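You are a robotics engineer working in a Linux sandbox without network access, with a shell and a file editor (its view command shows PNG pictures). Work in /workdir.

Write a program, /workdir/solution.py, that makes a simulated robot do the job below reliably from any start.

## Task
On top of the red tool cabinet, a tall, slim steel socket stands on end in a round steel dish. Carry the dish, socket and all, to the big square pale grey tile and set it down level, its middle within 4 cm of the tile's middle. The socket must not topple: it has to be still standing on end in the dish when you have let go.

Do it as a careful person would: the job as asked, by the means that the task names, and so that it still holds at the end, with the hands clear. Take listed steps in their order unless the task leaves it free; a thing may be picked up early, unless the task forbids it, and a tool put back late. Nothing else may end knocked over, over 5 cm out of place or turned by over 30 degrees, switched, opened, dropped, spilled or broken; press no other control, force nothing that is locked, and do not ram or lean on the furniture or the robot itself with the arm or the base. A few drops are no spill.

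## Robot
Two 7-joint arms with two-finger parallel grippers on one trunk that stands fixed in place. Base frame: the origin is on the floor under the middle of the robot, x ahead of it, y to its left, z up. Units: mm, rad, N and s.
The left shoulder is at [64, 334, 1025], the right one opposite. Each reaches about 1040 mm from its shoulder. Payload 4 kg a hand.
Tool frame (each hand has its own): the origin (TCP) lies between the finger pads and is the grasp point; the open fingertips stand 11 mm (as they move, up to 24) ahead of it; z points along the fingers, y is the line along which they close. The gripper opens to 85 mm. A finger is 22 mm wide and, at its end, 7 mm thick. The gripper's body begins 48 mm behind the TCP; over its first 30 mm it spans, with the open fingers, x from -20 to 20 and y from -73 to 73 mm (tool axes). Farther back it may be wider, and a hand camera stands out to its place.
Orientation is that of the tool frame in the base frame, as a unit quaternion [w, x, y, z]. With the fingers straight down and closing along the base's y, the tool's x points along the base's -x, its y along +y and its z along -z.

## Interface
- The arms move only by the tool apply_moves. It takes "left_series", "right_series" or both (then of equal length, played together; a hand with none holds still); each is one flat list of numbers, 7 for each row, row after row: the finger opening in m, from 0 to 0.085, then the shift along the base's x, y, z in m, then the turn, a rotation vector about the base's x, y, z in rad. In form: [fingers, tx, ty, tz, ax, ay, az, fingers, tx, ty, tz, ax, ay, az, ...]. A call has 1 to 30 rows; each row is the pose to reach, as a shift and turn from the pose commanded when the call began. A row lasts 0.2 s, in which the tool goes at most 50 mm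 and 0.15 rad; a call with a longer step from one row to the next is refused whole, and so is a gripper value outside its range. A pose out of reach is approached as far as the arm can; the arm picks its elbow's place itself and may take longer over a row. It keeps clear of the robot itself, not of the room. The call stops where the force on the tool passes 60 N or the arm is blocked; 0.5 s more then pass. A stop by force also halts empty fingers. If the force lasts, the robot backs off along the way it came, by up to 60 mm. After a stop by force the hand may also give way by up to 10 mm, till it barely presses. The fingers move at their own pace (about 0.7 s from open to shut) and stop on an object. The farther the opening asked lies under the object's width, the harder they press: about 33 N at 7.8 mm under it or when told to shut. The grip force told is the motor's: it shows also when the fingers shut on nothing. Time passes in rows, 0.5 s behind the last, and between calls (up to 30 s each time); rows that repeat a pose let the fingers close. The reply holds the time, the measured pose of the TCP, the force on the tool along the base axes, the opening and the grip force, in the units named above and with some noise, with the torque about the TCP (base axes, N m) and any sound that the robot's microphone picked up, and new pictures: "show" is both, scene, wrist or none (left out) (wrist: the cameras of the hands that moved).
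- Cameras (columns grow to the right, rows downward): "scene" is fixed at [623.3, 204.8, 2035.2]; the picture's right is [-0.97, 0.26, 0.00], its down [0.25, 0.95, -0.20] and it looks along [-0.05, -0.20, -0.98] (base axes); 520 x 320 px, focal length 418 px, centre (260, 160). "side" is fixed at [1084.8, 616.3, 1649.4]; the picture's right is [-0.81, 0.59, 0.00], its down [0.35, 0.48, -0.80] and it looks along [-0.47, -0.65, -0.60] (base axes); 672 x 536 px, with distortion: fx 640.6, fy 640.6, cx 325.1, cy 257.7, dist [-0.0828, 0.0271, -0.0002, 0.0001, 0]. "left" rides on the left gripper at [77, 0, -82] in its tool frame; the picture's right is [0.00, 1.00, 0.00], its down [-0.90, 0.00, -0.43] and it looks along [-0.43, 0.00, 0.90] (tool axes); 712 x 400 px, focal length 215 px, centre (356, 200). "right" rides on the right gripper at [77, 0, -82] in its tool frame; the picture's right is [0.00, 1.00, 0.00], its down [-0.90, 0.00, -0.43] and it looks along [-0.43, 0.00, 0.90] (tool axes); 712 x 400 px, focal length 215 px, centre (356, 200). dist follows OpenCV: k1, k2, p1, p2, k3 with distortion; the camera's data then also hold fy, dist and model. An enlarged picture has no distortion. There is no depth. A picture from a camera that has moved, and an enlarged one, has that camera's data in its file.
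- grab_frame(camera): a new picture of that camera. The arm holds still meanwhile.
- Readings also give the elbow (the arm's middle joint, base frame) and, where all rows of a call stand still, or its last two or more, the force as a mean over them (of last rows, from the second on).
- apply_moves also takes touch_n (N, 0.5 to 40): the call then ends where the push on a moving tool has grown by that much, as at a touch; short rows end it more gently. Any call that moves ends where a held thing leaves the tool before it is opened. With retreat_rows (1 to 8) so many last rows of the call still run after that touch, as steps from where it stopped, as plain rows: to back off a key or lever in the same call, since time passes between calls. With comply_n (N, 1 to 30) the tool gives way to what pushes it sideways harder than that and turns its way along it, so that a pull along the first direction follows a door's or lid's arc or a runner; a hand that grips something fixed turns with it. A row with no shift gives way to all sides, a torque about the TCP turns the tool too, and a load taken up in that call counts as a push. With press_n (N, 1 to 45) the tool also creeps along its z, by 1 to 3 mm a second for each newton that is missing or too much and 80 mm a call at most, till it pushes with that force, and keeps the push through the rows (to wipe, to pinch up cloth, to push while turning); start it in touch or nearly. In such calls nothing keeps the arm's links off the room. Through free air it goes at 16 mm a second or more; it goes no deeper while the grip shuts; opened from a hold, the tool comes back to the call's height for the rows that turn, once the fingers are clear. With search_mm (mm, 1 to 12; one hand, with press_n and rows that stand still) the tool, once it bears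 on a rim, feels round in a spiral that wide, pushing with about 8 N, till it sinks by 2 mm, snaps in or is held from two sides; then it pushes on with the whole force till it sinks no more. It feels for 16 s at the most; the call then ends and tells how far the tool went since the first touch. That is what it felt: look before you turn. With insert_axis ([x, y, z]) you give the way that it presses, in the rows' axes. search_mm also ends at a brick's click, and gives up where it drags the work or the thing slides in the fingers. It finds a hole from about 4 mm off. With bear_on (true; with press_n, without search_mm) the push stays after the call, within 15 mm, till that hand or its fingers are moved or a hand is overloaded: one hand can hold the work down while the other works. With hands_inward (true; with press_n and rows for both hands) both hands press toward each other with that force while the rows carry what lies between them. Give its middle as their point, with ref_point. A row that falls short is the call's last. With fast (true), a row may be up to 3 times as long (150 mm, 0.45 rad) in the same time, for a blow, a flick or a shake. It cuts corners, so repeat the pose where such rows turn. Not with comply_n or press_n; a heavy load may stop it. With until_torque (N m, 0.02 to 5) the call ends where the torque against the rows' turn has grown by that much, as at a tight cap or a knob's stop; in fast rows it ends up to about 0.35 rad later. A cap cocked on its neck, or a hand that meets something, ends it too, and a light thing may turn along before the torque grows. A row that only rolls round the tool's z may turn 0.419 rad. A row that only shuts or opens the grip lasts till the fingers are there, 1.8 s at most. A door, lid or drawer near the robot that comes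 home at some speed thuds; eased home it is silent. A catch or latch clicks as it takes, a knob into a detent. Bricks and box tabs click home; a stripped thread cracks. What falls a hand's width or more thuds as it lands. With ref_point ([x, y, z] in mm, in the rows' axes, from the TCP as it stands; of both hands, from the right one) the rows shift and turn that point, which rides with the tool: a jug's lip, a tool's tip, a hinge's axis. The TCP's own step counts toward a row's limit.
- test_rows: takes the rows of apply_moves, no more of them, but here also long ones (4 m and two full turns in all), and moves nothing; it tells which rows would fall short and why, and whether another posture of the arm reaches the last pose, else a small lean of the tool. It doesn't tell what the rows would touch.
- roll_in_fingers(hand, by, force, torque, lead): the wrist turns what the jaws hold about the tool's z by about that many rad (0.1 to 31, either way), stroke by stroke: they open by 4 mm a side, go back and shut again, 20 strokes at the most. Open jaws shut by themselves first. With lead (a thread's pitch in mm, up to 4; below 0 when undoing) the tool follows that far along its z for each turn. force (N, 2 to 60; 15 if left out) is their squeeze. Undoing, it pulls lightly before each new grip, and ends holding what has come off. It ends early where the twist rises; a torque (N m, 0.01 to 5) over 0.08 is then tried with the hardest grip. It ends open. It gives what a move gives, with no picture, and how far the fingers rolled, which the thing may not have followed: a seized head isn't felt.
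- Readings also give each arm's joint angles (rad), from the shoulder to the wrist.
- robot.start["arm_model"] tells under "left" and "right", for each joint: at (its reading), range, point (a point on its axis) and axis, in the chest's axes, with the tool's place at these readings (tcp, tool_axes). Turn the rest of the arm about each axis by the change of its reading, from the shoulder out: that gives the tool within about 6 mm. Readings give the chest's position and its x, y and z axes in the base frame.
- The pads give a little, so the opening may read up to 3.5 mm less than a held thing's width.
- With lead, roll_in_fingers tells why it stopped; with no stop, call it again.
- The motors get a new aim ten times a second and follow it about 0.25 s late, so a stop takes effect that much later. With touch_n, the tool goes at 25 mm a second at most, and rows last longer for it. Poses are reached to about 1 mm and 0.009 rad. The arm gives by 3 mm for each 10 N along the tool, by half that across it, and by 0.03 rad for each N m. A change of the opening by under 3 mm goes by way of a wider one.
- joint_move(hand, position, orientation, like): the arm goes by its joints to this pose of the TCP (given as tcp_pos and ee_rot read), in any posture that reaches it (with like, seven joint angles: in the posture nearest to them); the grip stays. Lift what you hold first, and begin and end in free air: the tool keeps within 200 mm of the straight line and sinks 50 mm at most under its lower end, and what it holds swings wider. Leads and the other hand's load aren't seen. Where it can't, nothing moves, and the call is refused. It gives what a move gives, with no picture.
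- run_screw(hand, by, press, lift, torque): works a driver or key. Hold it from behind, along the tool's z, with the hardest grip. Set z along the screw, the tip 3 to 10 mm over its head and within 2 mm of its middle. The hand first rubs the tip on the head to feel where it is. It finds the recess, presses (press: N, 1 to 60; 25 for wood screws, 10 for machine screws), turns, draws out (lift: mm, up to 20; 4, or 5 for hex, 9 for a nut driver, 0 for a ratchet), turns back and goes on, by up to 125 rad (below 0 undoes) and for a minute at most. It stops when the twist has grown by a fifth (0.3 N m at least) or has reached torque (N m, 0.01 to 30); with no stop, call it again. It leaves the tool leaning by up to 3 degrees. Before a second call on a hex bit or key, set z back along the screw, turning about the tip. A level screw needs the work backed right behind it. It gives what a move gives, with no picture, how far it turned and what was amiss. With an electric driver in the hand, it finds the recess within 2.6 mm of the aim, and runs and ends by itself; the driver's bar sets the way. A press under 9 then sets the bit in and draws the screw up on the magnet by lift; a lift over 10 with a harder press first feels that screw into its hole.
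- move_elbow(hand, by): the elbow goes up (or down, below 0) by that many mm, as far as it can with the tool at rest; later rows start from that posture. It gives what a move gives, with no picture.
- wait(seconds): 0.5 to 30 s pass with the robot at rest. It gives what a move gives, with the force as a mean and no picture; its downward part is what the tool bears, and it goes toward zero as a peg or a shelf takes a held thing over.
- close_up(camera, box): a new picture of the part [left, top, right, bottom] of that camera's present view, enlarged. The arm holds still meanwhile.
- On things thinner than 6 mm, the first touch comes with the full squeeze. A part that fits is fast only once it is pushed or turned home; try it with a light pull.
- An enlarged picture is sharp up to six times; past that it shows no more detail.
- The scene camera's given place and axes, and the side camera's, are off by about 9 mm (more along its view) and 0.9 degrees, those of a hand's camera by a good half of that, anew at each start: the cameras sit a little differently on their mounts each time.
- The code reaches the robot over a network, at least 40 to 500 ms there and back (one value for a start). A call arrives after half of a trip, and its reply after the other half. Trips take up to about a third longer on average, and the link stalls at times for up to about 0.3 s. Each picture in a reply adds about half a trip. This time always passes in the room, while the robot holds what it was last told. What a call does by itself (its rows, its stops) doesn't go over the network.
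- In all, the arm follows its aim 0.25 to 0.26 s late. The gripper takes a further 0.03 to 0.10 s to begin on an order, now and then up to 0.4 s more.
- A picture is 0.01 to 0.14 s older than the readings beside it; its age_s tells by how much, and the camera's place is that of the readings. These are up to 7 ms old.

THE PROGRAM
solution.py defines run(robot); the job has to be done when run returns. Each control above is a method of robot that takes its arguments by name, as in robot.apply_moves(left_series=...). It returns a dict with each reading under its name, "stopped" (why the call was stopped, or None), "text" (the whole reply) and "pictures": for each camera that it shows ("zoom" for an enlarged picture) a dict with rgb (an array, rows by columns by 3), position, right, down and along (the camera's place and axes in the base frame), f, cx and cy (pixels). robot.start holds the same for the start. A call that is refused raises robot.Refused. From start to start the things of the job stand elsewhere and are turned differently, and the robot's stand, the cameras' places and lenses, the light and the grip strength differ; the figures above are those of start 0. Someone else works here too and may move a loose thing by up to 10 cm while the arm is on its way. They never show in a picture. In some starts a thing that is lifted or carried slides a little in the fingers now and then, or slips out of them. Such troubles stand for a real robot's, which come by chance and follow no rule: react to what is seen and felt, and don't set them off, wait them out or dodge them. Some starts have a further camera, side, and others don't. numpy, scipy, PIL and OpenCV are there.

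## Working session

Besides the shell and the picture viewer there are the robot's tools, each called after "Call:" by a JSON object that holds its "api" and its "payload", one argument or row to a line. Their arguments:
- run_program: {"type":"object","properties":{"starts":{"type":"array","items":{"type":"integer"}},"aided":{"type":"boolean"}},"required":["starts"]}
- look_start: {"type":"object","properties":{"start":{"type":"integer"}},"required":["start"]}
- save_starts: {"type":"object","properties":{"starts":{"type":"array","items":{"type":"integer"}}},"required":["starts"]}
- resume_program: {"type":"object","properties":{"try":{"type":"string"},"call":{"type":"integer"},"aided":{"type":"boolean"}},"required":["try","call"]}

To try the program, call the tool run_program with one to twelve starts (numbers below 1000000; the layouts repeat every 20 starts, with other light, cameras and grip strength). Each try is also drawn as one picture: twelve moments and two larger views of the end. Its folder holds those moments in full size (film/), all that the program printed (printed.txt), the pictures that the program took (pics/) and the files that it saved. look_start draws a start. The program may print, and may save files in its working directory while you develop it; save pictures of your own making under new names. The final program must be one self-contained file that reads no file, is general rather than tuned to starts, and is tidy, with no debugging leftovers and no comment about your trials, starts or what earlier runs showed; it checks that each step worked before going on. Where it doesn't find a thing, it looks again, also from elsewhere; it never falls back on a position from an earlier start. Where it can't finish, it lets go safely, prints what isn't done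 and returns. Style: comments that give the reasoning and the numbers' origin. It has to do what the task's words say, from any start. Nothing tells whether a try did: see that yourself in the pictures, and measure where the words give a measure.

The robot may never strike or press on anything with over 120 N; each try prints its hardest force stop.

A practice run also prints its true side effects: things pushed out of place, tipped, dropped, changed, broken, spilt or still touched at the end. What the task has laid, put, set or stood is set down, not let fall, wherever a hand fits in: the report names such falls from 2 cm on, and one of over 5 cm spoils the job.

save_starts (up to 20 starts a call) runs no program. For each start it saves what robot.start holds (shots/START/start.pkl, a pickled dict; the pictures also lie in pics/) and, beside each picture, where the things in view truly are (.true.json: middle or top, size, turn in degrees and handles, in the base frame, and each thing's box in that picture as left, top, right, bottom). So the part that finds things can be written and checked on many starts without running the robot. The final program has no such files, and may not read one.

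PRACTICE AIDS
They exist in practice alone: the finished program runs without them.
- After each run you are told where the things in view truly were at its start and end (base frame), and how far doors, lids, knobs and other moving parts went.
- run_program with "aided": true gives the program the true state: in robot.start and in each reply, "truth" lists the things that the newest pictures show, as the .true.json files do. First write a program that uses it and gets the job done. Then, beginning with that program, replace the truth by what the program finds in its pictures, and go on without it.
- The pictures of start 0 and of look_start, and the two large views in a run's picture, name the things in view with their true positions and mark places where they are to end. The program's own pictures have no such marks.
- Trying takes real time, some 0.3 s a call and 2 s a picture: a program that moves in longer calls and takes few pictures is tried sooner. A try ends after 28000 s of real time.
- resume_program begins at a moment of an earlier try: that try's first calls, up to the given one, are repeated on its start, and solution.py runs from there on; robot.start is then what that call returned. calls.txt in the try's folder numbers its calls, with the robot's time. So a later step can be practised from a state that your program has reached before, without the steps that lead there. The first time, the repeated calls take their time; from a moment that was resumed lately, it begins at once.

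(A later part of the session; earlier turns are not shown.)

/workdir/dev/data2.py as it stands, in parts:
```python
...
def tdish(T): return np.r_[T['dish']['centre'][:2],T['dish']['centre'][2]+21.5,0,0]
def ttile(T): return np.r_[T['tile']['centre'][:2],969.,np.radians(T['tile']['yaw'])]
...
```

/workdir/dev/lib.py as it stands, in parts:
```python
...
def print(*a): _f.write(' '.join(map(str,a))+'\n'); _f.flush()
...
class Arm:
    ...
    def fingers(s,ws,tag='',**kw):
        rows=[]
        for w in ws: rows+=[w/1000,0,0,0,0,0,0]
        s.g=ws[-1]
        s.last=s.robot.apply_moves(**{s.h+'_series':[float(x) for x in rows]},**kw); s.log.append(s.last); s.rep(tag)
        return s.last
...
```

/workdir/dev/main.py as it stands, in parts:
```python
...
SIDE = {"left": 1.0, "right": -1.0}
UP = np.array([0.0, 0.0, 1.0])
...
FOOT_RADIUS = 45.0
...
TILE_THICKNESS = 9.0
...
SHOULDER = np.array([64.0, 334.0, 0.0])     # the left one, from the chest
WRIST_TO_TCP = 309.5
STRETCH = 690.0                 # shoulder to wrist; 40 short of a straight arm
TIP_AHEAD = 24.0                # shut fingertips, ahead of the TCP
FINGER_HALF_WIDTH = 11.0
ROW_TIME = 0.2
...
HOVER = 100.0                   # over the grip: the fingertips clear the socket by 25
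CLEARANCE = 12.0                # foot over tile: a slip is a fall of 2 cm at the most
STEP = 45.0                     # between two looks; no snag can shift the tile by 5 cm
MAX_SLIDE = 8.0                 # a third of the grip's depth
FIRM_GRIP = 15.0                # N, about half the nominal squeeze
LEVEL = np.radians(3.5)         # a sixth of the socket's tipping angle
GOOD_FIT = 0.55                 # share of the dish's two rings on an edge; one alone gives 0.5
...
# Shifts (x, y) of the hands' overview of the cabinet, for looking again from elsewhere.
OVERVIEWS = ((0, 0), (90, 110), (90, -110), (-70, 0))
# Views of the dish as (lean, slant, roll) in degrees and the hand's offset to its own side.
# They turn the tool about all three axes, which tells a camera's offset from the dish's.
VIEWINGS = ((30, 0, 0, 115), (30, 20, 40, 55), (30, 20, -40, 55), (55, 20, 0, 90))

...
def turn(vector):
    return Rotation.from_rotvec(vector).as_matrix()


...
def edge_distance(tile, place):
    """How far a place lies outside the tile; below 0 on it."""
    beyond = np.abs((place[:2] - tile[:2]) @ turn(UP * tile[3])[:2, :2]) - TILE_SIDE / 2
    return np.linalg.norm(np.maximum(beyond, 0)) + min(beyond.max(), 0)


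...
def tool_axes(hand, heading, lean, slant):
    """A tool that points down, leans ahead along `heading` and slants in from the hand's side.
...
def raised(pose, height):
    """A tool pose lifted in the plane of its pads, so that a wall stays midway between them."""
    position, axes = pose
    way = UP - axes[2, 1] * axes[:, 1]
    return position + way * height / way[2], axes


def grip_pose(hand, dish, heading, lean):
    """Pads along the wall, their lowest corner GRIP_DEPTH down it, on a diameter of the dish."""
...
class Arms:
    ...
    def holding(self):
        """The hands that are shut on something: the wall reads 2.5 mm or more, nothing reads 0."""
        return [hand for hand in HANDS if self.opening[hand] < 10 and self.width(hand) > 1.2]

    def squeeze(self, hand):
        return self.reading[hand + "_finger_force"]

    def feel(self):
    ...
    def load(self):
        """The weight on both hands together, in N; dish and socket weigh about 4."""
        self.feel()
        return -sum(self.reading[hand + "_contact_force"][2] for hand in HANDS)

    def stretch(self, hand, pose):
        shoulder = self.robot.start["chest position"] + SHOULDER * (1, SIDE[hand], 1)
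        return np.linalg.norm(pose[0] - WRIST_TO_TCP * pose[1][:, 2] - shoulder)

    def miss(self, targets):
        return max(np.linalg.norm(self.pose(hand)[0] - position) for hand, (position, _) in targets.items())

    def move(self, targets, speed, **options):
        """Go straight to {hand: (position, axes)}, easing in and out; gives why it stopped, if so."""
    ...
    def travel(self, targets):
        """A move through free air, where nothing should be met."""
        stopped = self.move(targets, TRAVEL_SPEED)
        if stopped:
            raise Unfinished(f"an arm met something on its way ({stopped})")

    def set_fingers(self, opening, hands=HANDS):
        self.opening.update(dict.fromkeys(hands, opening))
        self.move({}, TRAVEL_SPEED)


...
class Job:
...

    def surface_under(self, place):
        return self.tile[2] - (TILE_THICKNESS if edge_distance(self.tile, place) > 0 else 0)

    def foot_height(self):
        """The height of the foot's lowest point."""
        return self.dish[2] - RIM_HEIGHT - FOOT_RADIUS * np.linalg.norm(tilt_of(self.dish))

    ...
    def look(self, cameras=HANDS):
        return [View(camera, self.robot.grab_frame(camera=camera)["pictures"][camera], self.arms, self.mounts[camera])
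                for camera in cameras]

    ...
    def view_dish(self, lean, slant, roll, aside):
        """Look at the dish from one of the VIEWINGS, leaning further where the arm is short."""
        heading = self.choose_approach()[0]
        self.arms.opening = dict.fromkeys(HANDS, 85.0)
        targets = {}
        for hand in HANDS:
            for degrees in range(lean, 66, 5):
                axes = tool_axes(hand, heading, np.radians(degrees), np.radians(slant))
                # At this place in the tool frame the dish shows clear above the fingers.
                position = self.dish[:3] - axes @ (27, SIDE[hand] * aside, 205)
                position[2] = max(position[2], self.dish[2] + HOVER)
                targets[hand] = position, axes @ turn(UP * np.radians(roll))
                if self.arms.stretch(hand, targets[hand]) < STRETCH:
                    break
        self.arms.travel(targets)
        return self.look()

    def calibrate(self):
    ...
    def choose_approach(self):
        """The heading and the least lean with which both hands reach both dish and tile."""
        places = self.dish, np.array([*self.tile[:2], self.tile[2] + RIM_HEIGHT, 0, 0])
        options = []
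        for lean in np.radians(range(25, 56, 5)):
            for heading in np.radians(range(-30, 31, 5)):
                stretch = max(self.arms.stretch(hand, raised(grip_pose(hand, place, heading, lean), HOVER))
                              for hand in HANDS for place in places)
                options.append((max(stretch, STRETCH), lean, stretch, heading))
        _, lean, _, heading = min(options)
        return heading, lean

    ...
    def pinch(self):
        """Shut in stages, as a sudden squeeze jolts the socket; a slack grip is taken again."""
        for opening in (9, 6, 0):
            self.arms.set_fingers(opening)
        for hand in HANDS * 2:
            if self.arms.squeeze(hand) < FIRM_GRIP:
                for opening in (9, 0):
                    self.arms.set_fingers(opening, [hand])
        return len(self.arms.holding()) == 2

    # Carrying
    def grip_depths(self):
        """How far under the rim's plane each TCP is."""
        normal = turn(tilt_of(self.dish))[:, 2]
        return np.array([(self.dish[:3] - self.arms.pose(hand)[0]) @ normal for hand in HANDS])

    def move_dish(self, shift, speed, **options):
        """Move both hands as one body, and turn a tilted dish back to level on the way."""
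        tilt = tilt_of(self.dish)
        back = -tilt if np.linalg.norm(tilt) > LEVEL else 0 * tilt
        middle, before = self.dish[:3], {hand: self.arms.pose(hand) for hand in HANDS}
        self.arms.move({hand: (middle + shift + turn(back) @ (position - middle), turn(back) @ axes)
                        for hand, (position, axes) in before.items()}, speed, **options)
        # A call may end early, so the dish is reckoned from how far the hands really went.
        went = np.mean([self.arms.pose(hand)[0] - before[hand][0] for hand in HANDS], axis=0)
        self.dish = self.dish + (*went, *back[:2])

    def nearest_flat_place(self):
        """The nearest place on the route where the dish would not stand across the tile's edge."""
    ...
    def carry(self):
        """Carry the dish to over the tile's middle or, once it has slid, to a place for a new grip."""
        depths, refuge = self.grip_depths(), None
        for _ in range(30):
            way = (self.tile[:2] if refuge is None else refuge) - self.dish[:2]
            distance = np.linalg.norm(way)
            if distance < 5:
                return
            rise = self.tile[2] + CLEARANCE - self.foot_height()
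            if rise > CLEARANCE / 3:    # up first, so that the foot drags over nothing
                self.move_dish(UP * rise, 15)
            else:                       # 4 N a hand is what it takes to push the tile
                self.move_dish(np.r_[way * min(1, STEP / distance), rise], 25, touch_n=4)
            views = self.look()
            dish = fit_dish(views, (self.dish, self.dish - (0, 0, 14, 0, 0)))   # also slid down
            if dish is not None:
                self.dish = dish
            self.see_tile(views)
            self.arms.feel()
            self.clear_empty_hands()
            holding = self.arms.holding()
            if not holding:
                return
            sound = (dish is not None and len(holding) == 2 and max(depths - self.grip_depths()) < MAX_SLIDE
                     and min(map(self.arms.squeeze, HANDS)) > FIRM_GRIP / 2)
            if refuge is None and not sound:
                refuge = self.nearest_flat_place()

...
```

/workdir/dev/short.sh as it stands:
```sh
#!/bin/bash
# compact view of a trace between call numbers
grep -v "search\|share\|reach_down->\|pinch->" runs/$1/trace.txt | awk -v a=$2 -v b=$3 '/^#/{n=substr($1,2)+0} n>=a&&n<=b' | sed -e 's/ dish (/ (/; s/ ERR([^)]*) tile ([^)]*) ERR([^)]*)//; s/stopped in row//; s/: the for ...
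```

```bash
cd /workdir && python - <<'E'
p='dev/main.py'; s=open(p).read()
def rep(old,new):
    global s
    assert s.count(old)==1,old
    s=s.replace(old,new)
rep('''STRETCH = 690.0                 # shoulder to wrist; 40 short of a straight arm
''','''STRETCH = 690.0                 # shoulder to wrist; 40 short of a straight arm
FOREARM = 315.0
''')
rep('''    def stretch(self, hand, pose):
        shoulder = self.robot.start["chest position"] + SHOULDER * (1, SIDE[hand], 1)
        return np.linalg.norm(pose[0] - WRIST_TO_TCP * pose[1][:, 2] - shoulder)
''','''    def strain(self, hand, pose):
        """How far a pose puts the wrist outside the zone where the arm moves freely; below 0 in it.

        Within a forearm's length of the shoulder's plumb line the upper arm tips backward. From
        there it can come forward the other way round, with its first joint close to the stop.
        """
        shoulder = self.robot.start["chest position"] + SHOULDER * (1, SIDE[hand], 1)
        wrist = pose[0] - WRIST_TO_TCP * pose[1][:, 2] - shoulder
        return max(np.linalg.norm(wrist) - STRETCH, FOREARM - np.linalg.norm(wrist[:2]))
''')
rep('''        """Look at the dish from one of the VIEWINGS, leaning further where the arm is short."""
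        heading = self.choose_approach()[0]
        self.arms.opening = dict.fromkeys(HANDS, 85.0)
        targets = {}
        for hand in HANDS:
            for degrees in range(lean, 66, 5):
                axes = tool_axes(hand, heading, np.radians(degrees), np.radians(slant))
                # At this place in the tool frame the dish shows clear above the fingers.
                position = self.dish[:3] - axes @ (27, SIDE[hand] * aside, 205)
                position[2] = max(position[2], self.dish[2] + HOVER)
                targets[hand] = position, axes @ turn(UP * np.radians(roll))
                if self.arms.stretch(hand, targets[hand]) < STRETCH:
                    break
        self.arms.travel(targets)
        return self.look()
''','''        """Look at the dish from one of the VIEWINGS, with the nearest lean that suits each arm."""
        heading = self.choose_approach()[0]

        def pose(hand, degrees):
            axes = tool_axes(hand, heading, np.radians(degrees), np.radians(slant))
            # At this place in the tool frame the dish shows clear above the fingers.
            position = self.dish[:3] - axes @ (27, SIDE[hand] * aside, 205)
            position[2] = max(position[2], self.dish[2] + HOVER)
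            return position, axes @ turn(UP * np.radians(roll))

        leans = sorted(range(0, 66, 5), key=lambda degrees: abs(degrees - lean))
        self.arms.opening = dict.fromkeys(HANDS, 85.0)
        self.arms.travel({hand: min((pose(hand, degrees) for degrees in leans),
                                    key=lambda option: max(self.arms.strain(hand, option), 0)) for hand in HANDS})
        return self.look()
''')
rep('''                stretch = max(self.arms.stretch(hand, raised(grip_pose(hand, place, heading, lean), HOVER))
                              for hand in HANDS for place in places)
                options.append((max(stretch, STRETCH), lean, stretch, heading))
''','''                strain = max(self.arms.strain(hand, raised(grip_pose(hand, place, heading, lean), HOVER))
                             for hand in HANDS for place in places)
                options.append((max(strain, 0), lean, strain, heading))
''')
rep('(90, -110), (-70, 0))','(90, -110), (150, 0))')
rep('VIEWINGS = ((30, 0, 0, 115)','VIEWINGS = ((15, 0, 0, 115)')
open(p,'w').write(s)
E
cat > dev/t15.py <<'E'
from data2 import *
import json
class R: pass
for s in range(20):
    r=R(); r.start=pickle.load(open(f'/workdir/shots/{s}/start.pkl','rb'))
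    T={}
    for f in glob.glob(f'/workdir/shots/{s}/pics/*.true.json'):
        j=json.load(open(f)); j=j if isinstance(j,list) else j.get('things',j)
        T.update({x['name'].split()[-1]:x for x in j})
    J=M.Job(r); J.dish=tdish(T); J.tile=ttile(T); J.look=lambda:None
    h,l=J.choose_approach(); line=f'{s:2d} {J.dish[:2]} {J.tile[:2]} h{np.degrees(h):.0f} l{np.degrees(l):.0f} '
    pl=J.dish,np.array([*J.tile[:2],1011,0,0])
    line+=str([round(J.arms.strain(k,M.raised(M.grip_pose(k,p,h,l),100))) for k in M.HANDS for p in pl])
    def tr(t):
        global line
        line+=' |'+','.join(f"{np.degrees(np.arcsin((M.turn(-M.UP*h)@t[k][1][:,2])[0])):.0f}"+(f'!{J.arms.strain(k,t[k]):.0f}' if J.arms.strain(k,t[k])>0 else '') for k in M.HANDS)+f" d{np.linalg.norm(t['left'][0]-t['right'][0]):.0f}"
    J.arms.travel=tr
    for v in M.VIEWINGS[:2]+M.VIEWINGS[3:]: J.view_dish(*v)
    J.dish=pl[1]; line+='  end'; h,l=J.choose_approach()
    for v in M.VIEWINGS[:2]: J.view_dish(*v)
    print(line)
E
cd dev && python t15.py; python - <<'E'
import pickle
L=[x for x in pickle.load(open('/workdir/runs/013_start52/log.pkl','rb')) if x[0]!='mounts']
print(L[66][2]['stopped']); print(L[66][2]['text'][:600])
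E
```

```text
 0 [707. 230.] [740. -80.] h-10 l30 [-59, -12, -6, -92] |15,40 d247 |30,30 d216 |45,55 d246  end |30,20 d233 |30,30 d216
 1 [590. 130.] [ 696. -170.] h15 l25 [-33, -26, -77, -26] |15,20 d231 |15,30 d231 |10,35 d302  end |35,20 d236 |30,30 d216
 2 [536. 130.] [ 653. -197.] h0 l25 [-26, -28, -112, -109] |15,15 d230 |10,30 d238 |15,25 d296  end |35,15 d241 |30,30 d216
 3 [653. 180.] [ 704. -117.] h5 l25 [-127, -34, -33, -57] |15,25 d233 |25,30 d220 |25,55 d273  end |30,20 d233 |30,30 d216
 4 [630. 278.] [733.  14.] h-10 l25 [-82, -9, -9, -54] |15,45 d254 |30,30 d216 |40,55 d251  end |20,25 d231 |30,30 d216
 5 [598. 180.] [ 638. -210.] h10 l25 [-55, -40, -62, -86] |15,20 d231 |15,30 d231 |15,40 d296  end |35,15 d241 |30,30 d216
 6 [733. 180.] [ 743. -179.] h5 l35 [-123, -22, -23, -79] |15,30 d236 |30,30 d216 |35,55 d258  end |40,25 d236 |30,30 d216
 7 [699. 180.] [ 720. -132.] h0 l25 [-78, -8, -8, -59] |15,30 d236 |30,30 d216 |35,55 d258  end |30,20 d233 |30,30 d216
 8 [660. 130.] [ 662. -161.] h5 l25 [-126, -46, -48, -89] |15,25 d233 |25,30 d220 |25,45 d279  end |30,15 d236 |30,30 d216
 9 [610. 180.] [ 691. -226.] h10 l30 [-41, -15, -79, -68] |15,20 d231 |15,30 d231 |15,45 d294  end |40,15 d247 |30,30 d216
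10 [684. 180.] [ 705. -142.] h0 l25 [-91, -15, -19, -71] |15,30 d236 |30,30 d216 |30,55 d265  end |30,20 d233 |30,30 d216
11 [630. 176.] [ 734. -214.] h10 l35 [-37, -10, -92, -64] |15,25 d233 |20,30 d225 |20,50 d284  end |40,20 d241 |30,30 d216
12 [630. 221.] [ 728. -111.] h10 l25 [-92, -25, -20, -20] |15,25 d233 |20,30 d225 |20,55 d282  end |30,20 d233 |30,30 d216
13 [630. 217.] [688. -99.] h0 l25 [-129, -44, -38, -84] |15,30 d236 |25,30 d220 |25,55 d273  end |25,15 d233 |30,30 d216
14 [580. 199.] [663. -98.] h0 l25 [-77, -64, -80, -105] |15,25 d233 |20,30 d225 |20,55 d282  end |25,15 d233 |30,30 d216
15 [680. 177.] [ 715. -170.] h5 l25 [-109, -4, -14, -45] |15,30 d236 |30,30 d216 |30,55 d265  end |40,20 d241 |30,30 d216
16 [580. 213.] [607. -62.] h-5 l25 [-100, -107, -77, -87] |15,25 d233 |20,30 d225 |25,55 d273  end |15,15 d230 |30,25 d220
17 [580. 209.] [599. -54.] h-5 l25 [-99, -115, -79, -81] |15,25 d233 |20,30 d225 |25,55 d273  end |15,15 d230 |30,25 d220
18 [660. 130.] [ 694. -222.] h10 l30 [-92, -15, -64, -67] |15,25 d233 |25,30 d220 |25,45 d279  end |40,15 d247 |30,30 d216
19 [680. 130.] [ 664. -188.] h5 l25 [-110, -31, -33, -85] |15,25 d233 |30,30 d216 |30,55 d265  end |35,15 d241 |30,30 d216
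None
time_s: 115.7
left_tcp_pos: [717.1, -15.2, 1024.7]
left_ee_rot: [0.164, 0.963, 0.035, 0.213]
left_contact_force: [0.9, -5.8, -2.3]
left_torque: [0.42, 0.04, -0.22]
left_grip_width: 5.4
left_finger_force: 30.7
left_joint angles: [3.074, -1.084, 1.632, 1.065, 1.328, 1.251, -1.112]
left_elbow: [429.9, 342.2, 1226.9]
left hand out of reach, approached as far as the arm can: row 2 (row 2: joint 1 at its end (1 is at the shoulder); short by 3.0 mm and 0.0 rad)
right_tcp_pos: [717.7, -160.7, 1025.2]
right_ee_rot: [-0.167, 0.962, -0.034, 0.214]
right_contact_force: [-1.7, 5.2, -1.4]
right_torque: [-0.
```

```bash
cd /workdir && dev/short.sh 013_start56 39 74; dev/short.sh 013_start22 32 56
```

```text
#40 t70 carry.feel L z1026 F(-2,-4,-3) w3.0 g19 R z1026 F(2,4,-1) w5.8 g22 | D(584,167,1003) t1 S(0,0,30) t1 
#41 t72 carry.move_dish L z1026 F(-2,-4,-2) w3.0 g18 R z1026 F(2,4,-1) w5.8 g22 | D(589,122,1003) t1 S(0,0,30) t1 
   see_tile->True (589.5,121.7,1024.5) tilt(-0.6,1.4) depth(-2.1,-1.1)
#44 t75 carry.feel L z1026 F(-1,-3,-2) w3.0 g19 R z1027 F(2,3,-1) w5.8 g22 | D(589,122,1003) t1 S(0,0,30) t1 
#45 t76 carry.move_dish L z1027 F(1,1,-2) w1.0 g16 R z1023 F(-1,-1,-3) w5.9 g22 | D(590,102,991) t7 S(1,4,30) t7 [' 5 (right hand) touch
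   see_tile->True (591.7,103.8,1012.3) tilt(-7.0,2.5) depth(-24.8,-0.9)
#48 t79 carry.feel L z1027 F(1,3,-0) w0.0 g18 R z1023 F(-2,-3,-3) w5.9 g22 | D(590,102,991) t7 S(1,4,30) t7 
#49 t80 carry.clear_empty_hands L z1070 F(-1,0,1) w0.0 g19 R z1023 F(0,-1,-3) w5.9 g22 | D(591,103,991) t7 S(1,4,30) t7 
#50 t81 clear_empty_hands.set_fingers L z1070 F(0,-1,-0) w26.2 g0 R z1023 F(1,1,-3) w5.9 g22 | D(591,103,991) t7 S(1,4,30) t7 
   nearest_flat_place->(588,144) (591.7,103.8,1012.3) tilt(-7.0,2.5)
#51 t84 carry.move_dish L z1099 F(1,0,1) w26.2 g0 R z1031 F(0,0,-4) w5.9 g23 | D(592,105,1008) t1 S(-1,1,30) t1 
   see_tile->True (592.0,105.4,1029.3) tilt(-0.6,0.7) depth(-70.8,-0.7)
#54 t86 carry.feel L z1099 F(-0,0,-1) w26.2 g0 R z1031 F(0,0,-5) w5.9 g23 | D(592,105,1007) t1 S(-1,1,30) t1 
#55 t89 carry.move_dish L z1094 F(-1,-0,0) w26.2 g0 R z1027 F(-1,0,-4) w5.2 g21 | D(588,145,1002) t0 S(-1,1,30) t0 
   see_tile->True (588.5,144.6,1024.0) tilt(0.2,-0.3) depth(-69.8,-3.2)
#58 t91 carry.feel L z1094 F(-0,0,0) w26.2 g0 R z1027 F(0,0,-4) w5.2 g21 | D(588,145,1003) t0 S(0,0,30) t0 
#59 t94 let_go.move_dish L z1074 F(0,0,-0) w26.2 g0 R z1006 F(0,-0,-4) w5.2 g22 | D(588,144,982) t0 S(0,0,30) t0 
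#60 t95 load.feel L z1074 F(-0,-1,0) w26.2 g0 R z1006 F(-0,-0,-4) w5.2 g21 | D(588,144,982) t0 S(0,0,30) t0 
#61 t96 let_go.move_dish L z1072 F(-0,-0,0) w26.2 g0 R z1006 F(0,-0,-1) w5.2 g22 | D(589,144,981) t1 S(-1,0,30) t1 
#62 t97 load.feel L z1072 F(-0,0,-0) w26.2 g0 R z1006 F(-0,1,-0) w5.2 g21 | D(589,144,982) t1 S(-1,0,30) t1 
#63 t98 let_go.move_dish L z1070 F(0,-0,-0) w26.2 g0 R z1005 F(-0,-1,3) w5.2 g22 | D(589,144,982) t2 S(-1,-1,30) t2 
#64 t100 load.feel L z1070 F(-0,-0,-0) w26.2 g0 R z1005 F(-0,-1,3) w5.2 g22 | D(589,144,982) t2 S(-1,-1,30) t2 
#65 t102 release.set_fingers L z1070 F(-0,-0,0) w26.2 g0 R z1005 F(-0,0,-0) w10.0 g0 | D(589,144,981) t0 S(-1,1,30) t0 
#66 t103 release.set_fingers L z1070 F(1,1,-0) w26.2 g0 R z1005 F(-1,-0,0) w12.3 g0 | D(589,144,981) t0 S(-1,1,30) t0 
#67 t104 release.set_fingers L z1070 F(0,0,-0) w26.2 g0 R z1005 F(1,0,-0) w25.9 g0 | D(589,144,981) t0 S(-1,1,30) t0 
#68 t107 let_go.release L z1100 F(0,-0,-0) w26.2 g0 R z1099 F(0,0,1) w25.9 g0 | D(589,144,981) t0 S(-1,1,30) t0 
#69 t108 grip.reach_down L z1102 F(-0,0,0) w26.2 g0 R z1101 F(0,0,-1) w25.9 g0 | D(589,144,981) t0 S(-1,1,30) t0 
   see_dish->True (589.4,144.3,1002.5) tilt(0.0,0.0)
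   see_tile->True (589.4,144.3,1002.5) tilt(0.0,0.0) depth(-100.0,-98.4)
#72 t111 grip.reach_down L z1053 F(-0,1,0) w26.2 g0 R z1054 F(-1,-1,0) w25.9 g0 | D(589,144,981) t0 S(-1,1,30) t0 
   see_dish->True (589.4,143.4,1002.5) tilt(0.0,0.0)
   see_tile->True (589.4,143.4,1002.5) tilt(0.0,0.0) depth(-50.5,-51.1)
#32 t63 pinch.set_fingers L z1004 F(0,-4,-0) w3.7 g18 R z1004 F(0,4,1) w5.2 g21 | D(536,130,981) t0 S(0,0,30) t0 
#33 t65 carry.move_dish L z1022 F(0,-4,-3) w3.0 g18 R z1022 F(0,4,-2) w5.2 g20 | D(536,129,999) t1 S(0,0,30) t1 
   see_tile->True (536.4,129.5,1021.0) tilt(-0.6,1.0) depth(-1.2,-0.7)
#36 t68 carry.feel L z1022 F(-1,-4,-3) w3.0 g18 R z1022 F(0,5,-2) w5.2 g20 | D(536,129,1000) t1 S(0,1,30) t1 
#37 t70 carry.move_dish L z1023 F(0,2,1) w7.6 g0 R z1021 F(2,-1,-4) w5.4 g21 | D(541,117,991) t7 S(3,9,29) t7 [' 5 (right hand) touch
   see_tile->True (542.4,120.6,1011.1) tilt(-6.7,0.3) depth(-20.4,-1.7)
#40 t73 carry.feel L z1025 F(-1,2,0) w3.1 g18 R z1022 F(1,-3,-4) w5.4 g21 | D(542,116,992) t6 S(2,9,29) t6 
   nearest_flat_place->(542,121) (542.4,120.6,1011.1) tilt(-6.7,0.3)
#41 t75 let_go.move_dish L z1030 F(0,3,1) w3.1 g18 R z1012 F(0,-3,-5) w5.4 g21 | D(542,118,989) t1 S(3,6,31) t1 
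#42 t76 load.feel L z1030 F(-2,3,-0) w3.1 g18 R z1011 F(1,-3,-5) w5.4 g21 | D(542,118,989) t1 S(3,6,30) t1 
#43 t78 let_go.move_dish L z1028 F(-2,4,-0) w3.1 g18 R z1010 F(1,-2,-4) w5.4 g21 | D(542,118,987) t1 S(2,6,31) t1 
#44 t79 load.feel L z1028 F(-2,3,0) w3.1 g17 R z1010 F(2,-3,-4) w5.4 g21 | D(542,118,987) t1 S(2,6,30) t1 
#45 t80 let_go.move_dish L z1026 F(-2,2,1) w3.1 g17 R z1008 F(2,-2,-5) w5.4 g21 | D(542,118,985) t1 S(2,6,30) t1 
#46 t81 load.feel L z1026 F(-2,3,1) w3.1 g18 R z1008 F(2,-3,-5) w5.4 g20 | D(542,118,985) t1 S(2,6,30) t1 
#47 t82 let_go.move_dish L z1024 F(-2,3,1) w3.1 g17 R z1006 F(0,-2,-5) w5.4 g21 | D(542,118,984) t1 S(2,6,30) t1 
#48 t84 load.feel L z1024 F(-0,4,1) w3.1 g18 R z1006 F(1,-3,-5) w5.4 g21 | D(542,118,984) t1 S(2,6,30) t1 
#49 t85 let_go.move_dish L z1022 F(-1,4,1) w3.1 g17 R z1004 F(1,-3,-4) w5.4 g21 | D(543,118,982) t1 S(2,6,30) t1 
#50 t86 load.feel L z1022 F(-2,4,1) w3.1 g17 R z1004 F(1,-3,-5) w5.4 g21 | D(543,118,982) t1 S(2,6,30) t1 
#51 t87 let_go.move_dish L z1022 F(-1,4,4) w3.1 g18 R z1004 F(2,-3,-2) w5.4 g21 | D(543,118,981) t1 S(2,6,31) t1 
#52 t88 load.feel L z1022 F(-1,3,4) w3.1 g18 R z1004 F(2,-4,-2) w5.4 g22 | D(543,118,981) t1 S(2,6,31) t1 
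#53 t89 release.set_fingers L z1020 F(-0,-0,0) w10.0 g0 R z1004 F(-0,-1,-1) w10.2 g0 | D(542,119,981) t0 S(3,6,30) t0 
#54 t91 release.set_fingers L z1020 F(0,0,-0) w11.9 g0 R z1003 F(-0,-1,-0) w12.1 g0 | D(542,119,981) t0 S(3,6,30) t0 
#55 t92 release.set_fingers L z1020 F(-0,0,-0) w25.8 g0 R z1003 F(0,0,-0) w26.1 g0 | D(542,119,981) t0 S(3,6,30) t0 
#56 t95 let_go.release L z1101 F(-0,-0,0) w25.8 g0 R z1101 F(1,0,-0) w26.1 g0 | D(542,119,981) t0 S(3,6,30) t0 
```

```bash
cd /workdir && python - <<'E'
import pickle,glob,numpy as np
out=[]
for d in sorted(glob.glob('runs/01[123]_start*')):
    L=[x for x in pickle.load(open(d+'/log.pkl','rb')) if x[0]!='mounts']
    T=[l for l in open(d+'/trace.txt') if l.startswith('#') and ('carry.feel' in l)]
    import re
    g=[int(x) for l in T for x in re.findall(r' g(\d+)',l)]
    if g: out.append((d[5:],min(g),max(g)))
print(out)
E
for s in 009_start27 010_start30 010_start40; do grep -i -m3 "shut0\|grip0\|g0 " runs/$s/trace.txt >/dev/null; grep -n "" runs/$s/trace.txt | cut -c1-170 | grep -i "shut\|lift" | head -7; done
```

```text
[('012_start22', 17, 20), ('012_start23', 30, 32), ('012_start27', 18, 21), ('012_start33', 22, 26), ('012_start39', 19, 20), ('012_start40', 20, 23), ('012_start41', 17, 20), ('012_start43', 27, 28), ('012_start44', 21, 26), ('012_start45', 33, 36), ('012_start46', 36, 37), ('012_start47', 35, 37), ('013_start22', 17, 21), ('013_start48', 30, 34), ('013_start49', 21, 24), ('013_start50', 26, 30), ('013_start51', 33, 35), ('013_start52', 30, 43), ('013_start53', 22, 25), ('013_start54', 27, 31), ('013_start55', 37, 40), ('013_start56', 0, 23), ('013_start57', 19, 23), ('013_start58', 38, 42)]
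12:lift t25 L z1006 F(-0,-1,1) w5.7 g19 R z1006 F(-0,1,1) w6.2 g21 | D(699,179,982) y-88 t2 S(1,1,30) t2 T(720,-132) ['stopped in row 4 (right hand): the held thing left 
18:lift t40 L z1027 F(-1,-0,-6) w6.8 g43 R z1034 F(-0,-1,2) w0.0 g22 | D(688,183,995) y-88 t6 S(0,-5,30) t6 T(705,-142) ['stopped in row 14 (right hand): the held thing l
18:lift t44 L z1030 F(0,-3,-0) w7.0 g3 R z1027 F(-1,3,-4) w6.0 g23 | D(707,229,1005) y-91 t1 S(0,0,30) t1 T(740,-80) 
```

```bash
cd /workdir && python - <<'E'
p='dev/main.py'; s=open(p).read()
def rep(old,new):
    global s
    assert s.count(old)==1,old
    s=s.replace(old,new)
rep('''FIRM_GRIP = 15.0                # N, about half the nominal squeeze
''','''FIRM_GRIP = 10.0                # N, a third of the nominal squeeze
''')
rep('''CLEARANCE = 12.0                # foot over tile: a slip is a fall of 2 cm at the most
''','''CLEARANCE = 12.0                # under the foot: a slip on one side tips the dish by 6 degrees
''')
rep('''    def squeeze(self, hand):
        return self.reading[hand + "_finger_force"]
''','''    def firm(self, hand):
        return hand in self.holding() and self.reading[hand + "_finger_force"] > FIRM_GRIP
''')
rep('''            if self.arms.squeeze(hand) < FIRM_GRIP:
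                for opening in (9, 0):
                    self.arms.set_fingers(opening, [hand])
        return len(self.arms.holding()) == 2
''','''            if not self.arms.firm(hand):
                for opening in (9, 0):
                    self.arms.set_fingers(opening, [hand])
        return all(map(self.arms.firm, HANDS))
''')
rep('''        """Move both hands as one body, and turn a tilted dish back to level on the way."""
''','''        """Move both hands as one body, and turn a tilted dish back to level on the way.

        Gives False if an arm fell short without having touched anything.
        """
''')
rep('''        self.arms.move({hand: (middle + shift + turn(back) @ (position - middle), turn(back) @ axes)
                        for hand, (position, axes) in before.items()}, speed, **options)
''','''        targets = {hand: (middle + shift + turn(back) @ (position - middle), turn(back) @ axes)
                   for hand, (position, axes) in before.items()}
        stopped = self.arms.move(targets, speed, **options)
''')
rep('''        self.dish = self.dish + (*went, *back[:2])
''','''        self.dish = self.dish + (*went, *back[:2])
        return bool(stopped) or self.arms.miss(targets) < 10
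''')
rep('''            rise = self.tile[2] + CLEARANCE - self.foot_height()
            if rise > CLEARANCE / 3:    # up first, so that the foot drags over nothing
                self.move_dish(UP * rise, 15)
            else:                       # 4 N a hand is what it takes to push the tile
                self.move_dish(np.r_[way * min(1, STEP / distance), rise], 25, touch_n=4)
''','''            step = way * min(1, STEP / distance)
            ground = max(self.surface_under(self.dish[:2] + part * step, FOOT_RADIUS + 20) for part in (0, 1))
            rise = ground + CLEARANCE - self.foot_height()
            if rise > CLEARANCE / 3:    # up first, so that the foot drags over nothing
                followed = self.move_dish(UP * rise, 15)
            else:                       # 4 N a hand is what it takes to push the tile
                followed = self.move_dish(np.r_[step, rise], 25, touch_n=4)
''')
rep('''            holding = self.arms.holding()
            if not holding:
                return
            sound = (dish is not None and len(holding) == 2 and max(depths - self.grip_depths()) < MAX_SLIDE
                     and min(map(self.arms.squeeze, HANDS)) > FIRM_GRIP / 2)
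''','''            if not self.arms.holding():
                return
            sound = (followed and dish is not None and all(map(self.arms.firm, HANDS))
                     and max(depths - self.grip_depths()) < MAX_SLIDE)
''')
rep('''    def surface_under(self, place):
        return self.tile[2] - (TILE_THICKNESS if edge_distance(self.tile, place) > 0 else 0)
''','''    def surface_under(self, place, radius=0.0):
        """The height of the tile if it comes within `radius` of the place, else of the mat."""
        return self.tile[2] - (TILE_THICKNESS if edge_distance(self.tile, place) > radius else 0)
''')
open(p,'w').write(s)
E
cat dev/main.py dev/hook.py > solution.py; python -c "import ast;ast.parse(open('/workdir/solution.py').read())"
```

```text
(no output)
```

Call:
{"api": "run_program", "payload": {
  "starts": [22,33,44,52,54,56,59,60,61,62,63,64],
  "aided": true
}}

```text
start 22: the program ran to its end; ended at 134 s after 85 calls; force stops 0; side effects: none; picture: runs/014_start22/film.png
truly, at the start (base frame, mm): steel parts dish middle [536.0, 130.0, 981.0], turned -90.0 degrees; glazed floor tile middle [653.0, -197.0, 964.0], turned 34.0 degrees; deep socket middle [536.0, 130.0, 1011.0], turned -90.0 degrees; top tool cabinet drawer middle [544.0, -100.0, 852.0], slid to 0.0 (shut 0.0, open 375.0)
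truly, at the end (base frame, mm): steel parts dish middle [654.0, -197.0, 990.0], turned -90.0 degrees; glazed floor tile middle [653.0, -197.0, 964.0], turned 34.0 degrees; deep socket middle [654.0, -197.0, 1020.0], turned -90.0 degrees; top tool cabinet drawer middle [544.0, -100.0, 852.0], slid to 0.0 (shut 0.0, open 375.0); wood offcut middle [756.0, 100.0, 970.0], turned -90.0 degrees; second tool cabinet drawer middle [544.0, -100.0, 726.0], slid to 0.0 (shut 0.0, open 375.0)
truly, parts that move: top tool cabinet drawer slides from 0 (shut) to 375 (open) mm: 0 at the start, 0 to 0 on the way, 0 at the end; vice jaw slides from 0 (shut) to 80 (open) mm: 0 at the start, 0 to 0 on the way, 0 at the end; vice screw bar turns from 0 (shut) to 200 (open) degrees: 0 at the start, 0 to 0 on the way, 0 at the end; second tool cabinet drawer slides from 0 (shut) to 375 (open) mm: 0 at the start, 0 to 0 on the way, 0 at the end
The dish stands 1 mm from the tile's middle, with the socket on end.

start 33: the program ran to its end; ended at 118 s after 89 calls; force stops 0; side effects: none; picture: runs/014_start33/film.png
truly, at the start (base frame, mm): steel parts dish middle [630.0, 217.0, 981.0], turned -90.0 degrees; glazed floor tile middle [688.0, -99.0, 964.0], turned 12.0 degrees; vice jaw middle [390.0, 690.0, 1010.0], slid to 0.0 (shut 0.0, open 80.0); vice screw bar middle [315.0, 690.0, 986.0], turned to 0.0 degrees (shut 0.0, open 200.0); top tool cabinet drawer middle [594.0, -50.0, 852.0], slid to 0.0 (shut 0.0, open 375.0)
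truly, at the end (base frame, mm): steel parts dish middle [687.0, -99.0, 990.0], turned -89.0 degrees; glazed floor tile middle [688.0, -99.0, 964.0], turned 12.0 degrees; deep socket middle [687.0, -99.0, 1020.0], turned -89.0 degrees; top tool cabinet drawer middle [594.0, -50.0, 852.0], slid to 0.0 (shut 0.0, open 375.0); wood offcut middle [850.0, 187.0, 970.0], turned -90.0 degrees
truly, parts that move: vice jaw slides from 0 (shut) to 80 (open) mm: 0 at the start, 0 to 0 on the way, 0 at the end; vice screw bar turns from 0 (shut) to 200 (open) degrees: 0 at the start, 0 to 0 on the way, 0 at the end; top tool cabinet drawer slides from 0 (shut) to 375 (open) mm: 0 at the start, 0 to 0 on the way, 0 at the end; second tool cabinet drawer slides from 0 (shut) to 375 (open) mm: 0 at the start, 0 to 0 on the way, 0 at the end
The dish stands 1 mm from the tile's middle, with the socket on end.

start 44: the program ran to its end; ended at 175 s after 123 calls; force stops 0; side effects: none; picture: runs/014_start44/film.png
truly, at the start (base frame, mm): steel parts dish middle [630.0, 278.0, 981.0], turned -90.0 degrees; glazed floor tile middle [733.0, 14.0, 964.0], turned -8.0 degrees; deep socket middle [630.0, 278.0, 1011.0], turned -90.0 degrees; top tool cabinet drawer middle [594.0, 0.0, 852.0], slid to 0.0 (shut 0.0, open 375.0)
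truly, at the end (base frame, mm): steel parts dish middle [699.0, -77.0, 990.0], turned -88.0 degrees; glazed floor tile middle [700.0, -80.0, 964.0], turned -8.0 degrees; deep socket middle [701.0, -76.0, 1020.0], turned -88.0 degrees; top tool cabinet drawer middle [594.0, 0.0, 852.0], slid to 0.0 (shut 0.0, open 375.0); wood offcut middle [850.0, 248.0, 970.0], turned -90.0 degrees
truly, parts that move: top tool cabinet drawer slides from 0 (shut) to 375 (open) mm: 0 at the start, 0 to 0 on the way, 0 at the end; vice jaw slides from 0 (shut) to 80 (open) mm: 0 at the start, 0 to 0 on the way, 0 at the end; vice screw bar turns from 0 (shut) to 200 (open) degrees: 0 at the start, 0 to 0 on the way, 0 at the end; second tool cabinet drawer slides from 0 (shut) to 375 (open) mm: 0 at the start, 0 to 0 on the way, 0 at the end
The dish stands 3 mm from the tile's middle, with the socket on end.

start 52: the program ran to its end; ended at 135 s after 87 calls; force stops 0; side effects: none; picture: runs/014_start52/film.png
truly, at the start (base frame, mm): steel parts dish middle [630.0, 221.0, 981.0], turned -90.0 degrees; glazed floor tile middle [728.0, -111.0, 964.0], turned 76.0 degrees; deep socket middle [630.0, 221.0, 1011.0], turned -90.0 degrees; top tool cabinet drawer middle [594.0, -50.0, 852.0], slid to 0.0 (shut 0.0, open 375.0)
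truly, at the end (base frame, mm): steel parts dish middle [726.0, -110.0, 990.0], turned -91.0 degrees; glazed floor tile middle [728.0, -111.0, 964.0], turned 76.0 degrees; deep socket middle [726.0, -110.0, 1020.0], turned -91.0 degrees; top tool cabinet drawer middle [594.0, -50.0, 852.0], slid to 0.0 (shut 0.0, open 375.0); wood offcut middle [850.0, 191.0, 970.0], turned -90.0 degrees
truly, parts that move: top tool cabinet drawer slides from 0 (shut) to 375 (open) mm: 0 at the start, 0 to 0 on the way, 0 at the end; vice jaw slides from 0 (shut) to 80 (open) mm: 0 at the start, 0 to 0 on the way, 0 at the end; second tool cabinet drawer slides from 0 (shut) to 375 (open) mm: 0 at the start, 0 to 0 on the way, 0 at the end; vice screw bar turns from 0 (shut) to 200 (open) degrees: 0 at the start, 0 to 0 on the way, 0 at the end; third tool cabinet drawer slides from 0 (shut) to 375 (open) mm: 0 at the start, 0 to 0 on the way, 0 at the end
The dish stands 2 mm from the tile's middle, with the socket on end.

start 54: the program ran to its end; ended at 123 s after 85 calls; force stops 0; side effects: none; picture: runs/014_start54/film.png
truly, at the start (base frame, mm): steel parts dish middle [580.0, 199.0, 981.0], turned -90.0 degrees; glazed floor tile middle [663.0, -98.0, 964.0], turned -154.0 degrees; deep socket middle [580.0, 199.0, 1011.0], turned -90.0 degrees; top tool cabinet drawer middle [544.0, -50.0, 852.0], slid to 0.0 (shut 0.0, open 375.0)
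truly, at the end (base frame, mm): steel parts dish middle [664.0, -96.0, 990.0], turned -93.0 degrees; glazed floor tile middle [663.0, -98.0, 964.0], turned -154.0 degrees; deep socket middle [664.0, -96.0, 1020.0], turned -93.0 degrees; top tool cabinet drawer middle [544.0, -50.0, 852.0], slid to 0.0 (shut 0.0, open 375.0); wood offcut middle [800.0, 169.0, 970.0], turned -90.0 degrees
truly, parts that move: top tool cabinet drawer slides from 0 (shut) to 375 (open) mm: 0 at the start, 0 to 0 on the way, 0 at the end; vice jaw slides from 0 (shut) to 80 (open) mm: 0 at the start, 0 to 0 on the way, 0 at the end; second tool cabinet drawer slides from 0 (shut) to 375 (open) mm: 0 at the start, 0 to 0 on the way, 0 at the end; third tool cabinet drawer slides from 0 (shut) to 375 (open) mm: 0 at the start, 0 to 0 on the way, 0 at the end
The dish stands 2 mm from the tile's middle, with the socket on end.

start 56: the program ran to its end; ended at 109 s after 75 calls; force stops 0; side effects: none; picture: runs/014_start56/film.png
truly, at the start (base frame, mm): steel parts dish middle [580.0, 213.0, 981.0], turned -90.0 degrees; glazed floor tile middle [607.0, -62.0, 964.0], turned -82.0 degrees; deep socket middle [580.0, 213.0, 1011.0], turned -90.0 degrees; top tool cabinet drawer middle [544.0, -50.0, 852.0], slid to 0.0 (shut 0.0, open 375.0)
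truly, at the end (base frame, mm): steel parts dish middle [608.0, -56.0, 990.0], turned -86.0 degrees; glazed floor tile middle [607.0, -62.0, 964.0], turned -82.0 degrees; deep socket middle [609.0, -56.0, 1020.0], turned -86.0 degrees; top tool cabinet drawer middle [544.0, -50.0, 852.0], slid to 0.0 (shut 0.0, open 375.0); wood offcut middle [800.0, 183.0, 970.0], turned -90.0 degrees
truly, parts that move: top tool cabinet drawer slides from 0 (shut) to 375 (open) mm: 0 at the start, 0 to 0 on the way, 0 at the end; vice jaw slides from 0 (shut) to 80 (open) mm: 0 at the start, 0 to 0 on the way, 0 at the end; vice screw bar turns from 0 (shut) to 200 (open) degrees: 0 at the start, 0 to 0 on the way, 0 at the end; second tool cabinet drawer slides from 0 (shut) to 375 (open) mm: 0 at the start, 0 to 0 on the way, 0 at the end
The dish stands 6 mm from the tile's middle, with the socket on end.

start 59: the program ran to its end; ended at 139 s after 87 calls; force stops 0; side effects: none; picture: runs/014_start59/film.png
truly, at the start (base frame, mm): steel parts dish middle [680.0, 130.0, 981.0], turned -90.0 degrees; glazed floor tile middle [664.0, -188.0, 964.0], turned 11.0 degrees; vice jaw middle [390.0, 640.0, 1010.0], slid to 0.0 (shut 0.0, open 80.0); vice screw bar middle [315.0, 640.0, 986.0], turned to 0.0 degrees (shut 0.0, open 200.0)
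truly, at the end (base frame, mm): steel parts dish middle [663.0, -183.0, 990.0], turned -93.0 degrees; glazed floor tile middle [664.0, -188.0, 964.0], turned 11.0 degrees; deep socket middle [663.0, -183.0, 1020.0], turned -93.0 degrees; top tool cabinet drawer middle [594.0, -100.0, 852.0], slid to 0.0 (shut 0.0, open 375.0); second tool cabinet drawer middle [594.0, -100.0, 726.0], slid to 0.0 (shut 0.0, open 375.0)
truly, parts that move: vice jaw slides from 0 (shut) to 80 (open) mm: 0 at the start, 0 to 0 on the way, 0 at the end; vice screw bar turns from 0 (shut) to 200 (open) degrees: 0 at the start, 0 to 0 on the way, 0 at the end; top tool cabinet drawer slides from 0 (shut) to 375 (open) mm: 0 at the start, 0 to 0 on the way, 0 at the end; second tool cabinet drawer slides from 0 (shut) to 375 (open) mm: 0 at the start, 0 to 0 on the way, 0 at the end; third tool cabinet drawer slides from 0 (shut) to 375 (open) mm: 0 at the start, 0 to 0 on the way, 0 at the end
The dish stands 5 mm from the tile's middle, with the socket on end.

start 60: the program ran to its end; ended at 157 s after 121 calls; force stops 0; side effects: none; picture: runs/014_start60/film.png
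truly, at the start (base frame, mm): steel parts dish middle [707.0, 230.0, 981.0], turned -90.0 degrees; glazed floor tile middle [740.0, -80.0, 964.0], turned 119.0 degrees; vice screw bar middle [365.0, 740.0, 986.0], turned to 0.0 degrees (shut 0.0, open 200.0); vice jaw middle [440.0, 740.0, 1010.0], slid to 0.0 (shut 0.0, open 80.0)
truly, at the end (base frame, mm): steel parts dish middle [741.0, -81.0, 990.0], turned -90.0 degrees; glazed floor tile middle [740.0, -80.0, 964.0], turned 119.0 degrees; deep socket middle [741.0, -81.0, 1020.0], turned -90.0 degrees; top tool cabinet drawer middle [644.0, 0.0, 852.0], slid to 0.0 (shut 0.0, open 375.0); wood offcut middle [927.0, 200.0, 970.0], turned -90.0 degrees
truly, parts that move: vice screw bar turns from 0 (shut) to 200 (open) degrees: 0 at the start, 0 to 0 on the way, 0 at the end; vice jaw slides from 0 (shut) to 80 (open) mm: 0 at the start, 0 to 0 on the way, 0 at the end; top tool cabinet drawer slides from 0 (shut) to 375 (open) mm: 0 at the start, 0 to 0 on the way, 0 at the end; second tool cabinet drawer slides from 0 (shut) to 375 (open) mm: 0 at the start, 0 to 0 on the way, 0 at the end; third tool cabinet drawer slides from 0 (shut) to 375 (open) mm: 0 at the start, 0 to 0 on the way, 0 at the end
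The dish stands 2 mm from the tile's middle, with the socket on end.

start 61: the program ran to its end; ended at 146 s after 85 calls; force stops 0; side effects: none; picture: runs/014_start61/film.png
truly, at the start (base frame, mm): steel parts dish middle [590.0, 130.0, 981.0], turned -90.0 degrees; glazed floor tile middle [696.0, -170.0, 964.0], turned 54.0 degrees; deep socket middle [590.0, 130.0, 1011.0], turned -90.0 degrees
truly, at the end (base frame, mm): steel parts dish middle [695.0, -167.0, 990.0], turned -90.0 degrees; glazed floor tile middle [696.0, -170.0, 964.0], turned 54.0 degrees; deep socket middle [695.0, -167.0, 1020.0], turned -90.0 degrees; top tool cabinet drawer middle [594.0, -100.0, 852.0], slid to 0.0 (shut 0.0, open 375.0); wood offcut middle [810.0, 100.0, 970.0], turned -90.0 degrees
truly, parts that move: top tool cabinet drawer slides from 0 (shut) to 375 (open) mm: 0 at the start, 0 to 0 on the way, 0 at the end; second tool cabinet drawer slides from 0 (shut) to 375 (open) mm: 0 at the start, 0 to 0 on the way, 0 at the end; vice jaw slides from 0 (shut) to 80 (open) mm: 0 at the start, 0 to 0 on the way, 0 at the end; vice screw bar turns from 0 (shut) to 200 (open) degrees: 0 at the start, 0 to 0 on the way, 0 at the end
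The dish stands 3 mm from the tile's middle, with the socket on end.

start 62: the program ran to its end; ended at 122 s after 89 calls; force stops 0; side effects: none; picture: runs/014_start62/film.png
truly, at the start (base frame, mm): steel parts dish middle [536.0, 130.0, 981.0], turned -90.0 degrees; glazed floor tile middle [653.0, -197.0, 964.0], turned 34.0 degrees; deep socket middle [536.0, 130.0, 1011.0], turned -90.0 degrees; top tool cabinet drawer middle [544.0, -100.0, 852.0], slid to 0.0 (shut 0.0, open 375.0)
truly, at the end (base frame, mm): steel parts dish middle [653.0, -196.0, 990.0], turned -90.0 degrees; glazed floor tile middle [653.0, -197.0, 964.0], turned 34.0 degrees; deep socket middle [653.0, -196.0, 1020.0], turned -90.0 degrees; top tool cabinet drawer middle [544.0, -100.0, 852.0], slid to 0.0 (shut 0.0, open 375.0); wood offcut middle [756.0, 100.0, 970.0], turned -90.0 degrees
truly, parts that move: top tool cabinet drawer slides from 0 (shut) to 375 (open) mm: 0 at the start, 0 to 0 on the way, 0 at the end; vice jaw slides from 0 (shut) to 80 (open) mm: 0 at the start, 0 to 0 on the way, 0 at the end; vice screw bar turns from 0 (shut) to 200 (open) degrees: 0 at the start, 0 to 0 on the way, 0 at the end; second tool cabinet drawer slides from 0 (shut) to 375 (open) mm: 0 at the start, 0 to 0 on the way, 0 at the end
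The dish stands 1 mm from the tile's middle, with the socket on end.

start 63: the program ran to its end; ended at 146 s after 87 calls; force stops 0; side effects: none; picture: runs/014_start63/film.png
truly, at the start (base frame, mm): steel parts dish middle [653.0, 180.0, 981.0], turned -90.0 degrees; glazed floor tile middle [704.0, -117.0, 964.0], turned -98.0 degrees; deep socket middle [653.0, 180.0, 1011.0], turned -90.0 degrees
truly, at the end (base frame, mm): steel parts dish middle [704.0, -117.0, 990.0], turned -93.0 degrees; glazed floor tile middle [704.0, -117.0, 964.0], turned -98.0 degrees; deep socket middle [704.0, -117.0, 1020.0], turned -93.0 degrees; top tool cabinet drawer middle [644.0, -50.0, 852.0], slid to 0.0 (shut 0.0, open 375.0); wood offcut middle [873.0, 150.0, 970.0], turned -90.0 degrees
truly, parts that move: top tool cabinet drawer slides from 0 (shut) to 375 (open) mm: 0 at the start, 0 to 0 on the way, 0 at the end; vice jaw slides from 0 (shut) to 80 (open) mm: 0 at the start, 0 to 0 on the way, 0 at the end; vice screw bar turns from 0 (shut) to 200 (open) degrees: 0 at the start, 0 to 0 on the way, 0 at the end; second tool cabinet drawer slides from 0 (shut) to 375 (open) mm: 0 at the start, 0 to 0 on the way, 0 at the end
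The dish stands 0 mm from the tile's middle, with the socket on end.

start 64: the program ran to its end; ended at 145 s after 77 calls; force stops 0; side effects: none; picture: runs/014_start64/film.png
truly, at the start (base frame, mm): steel parts dish middle [630.0, 278.0, 981.0], turned -90.0 degrees; glazed floor tile middle [733.0, 14.0, 964.0], turned -8.0 degrees; deep socket middle [630.0, 278.0, 1011.0], turned -90.0 degrees; top tool cabinet drawer middle [594.0, 0.0, 852.0], slid to 0.0 (shut 0.0, open 375.0)
truly, at the end (base frame, mm): steel parts dish middle [732.0, 13.0, 990.0], turned -90.0 degrees; glazed floor tile middle [733.0, 14.0, 964.0], turned -8.0 degrees; deep socket middle [734.0, 13.0, 1020.0], turned -91.0 degrees; wood offcut middle [850.0, 248.0, 970.0], turned -90.0 degrees; top tool cabinet drawer middle [594.0, 0.0, 852.0], slid to 0.0 (shut 0.0, open 375.0)
truly, parts that move: top tool cabinet drawer slides from 0 (shut) to 375 (open) mm: 0 at the start, 0 to 0 on the way, 0 at the end; vice jaw slides from 0 (shut) to 80 (open) mm: 0 at the start, 0 to 0 on the way, 0 at the end; second tool cabinet drawer slides from 0 (shut) to 375 (open) mm: 0 at the start, 0 to 0 on the way, 0 at the end
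The dish stands 1 mm from the tile's middle, with the socket on end.
```

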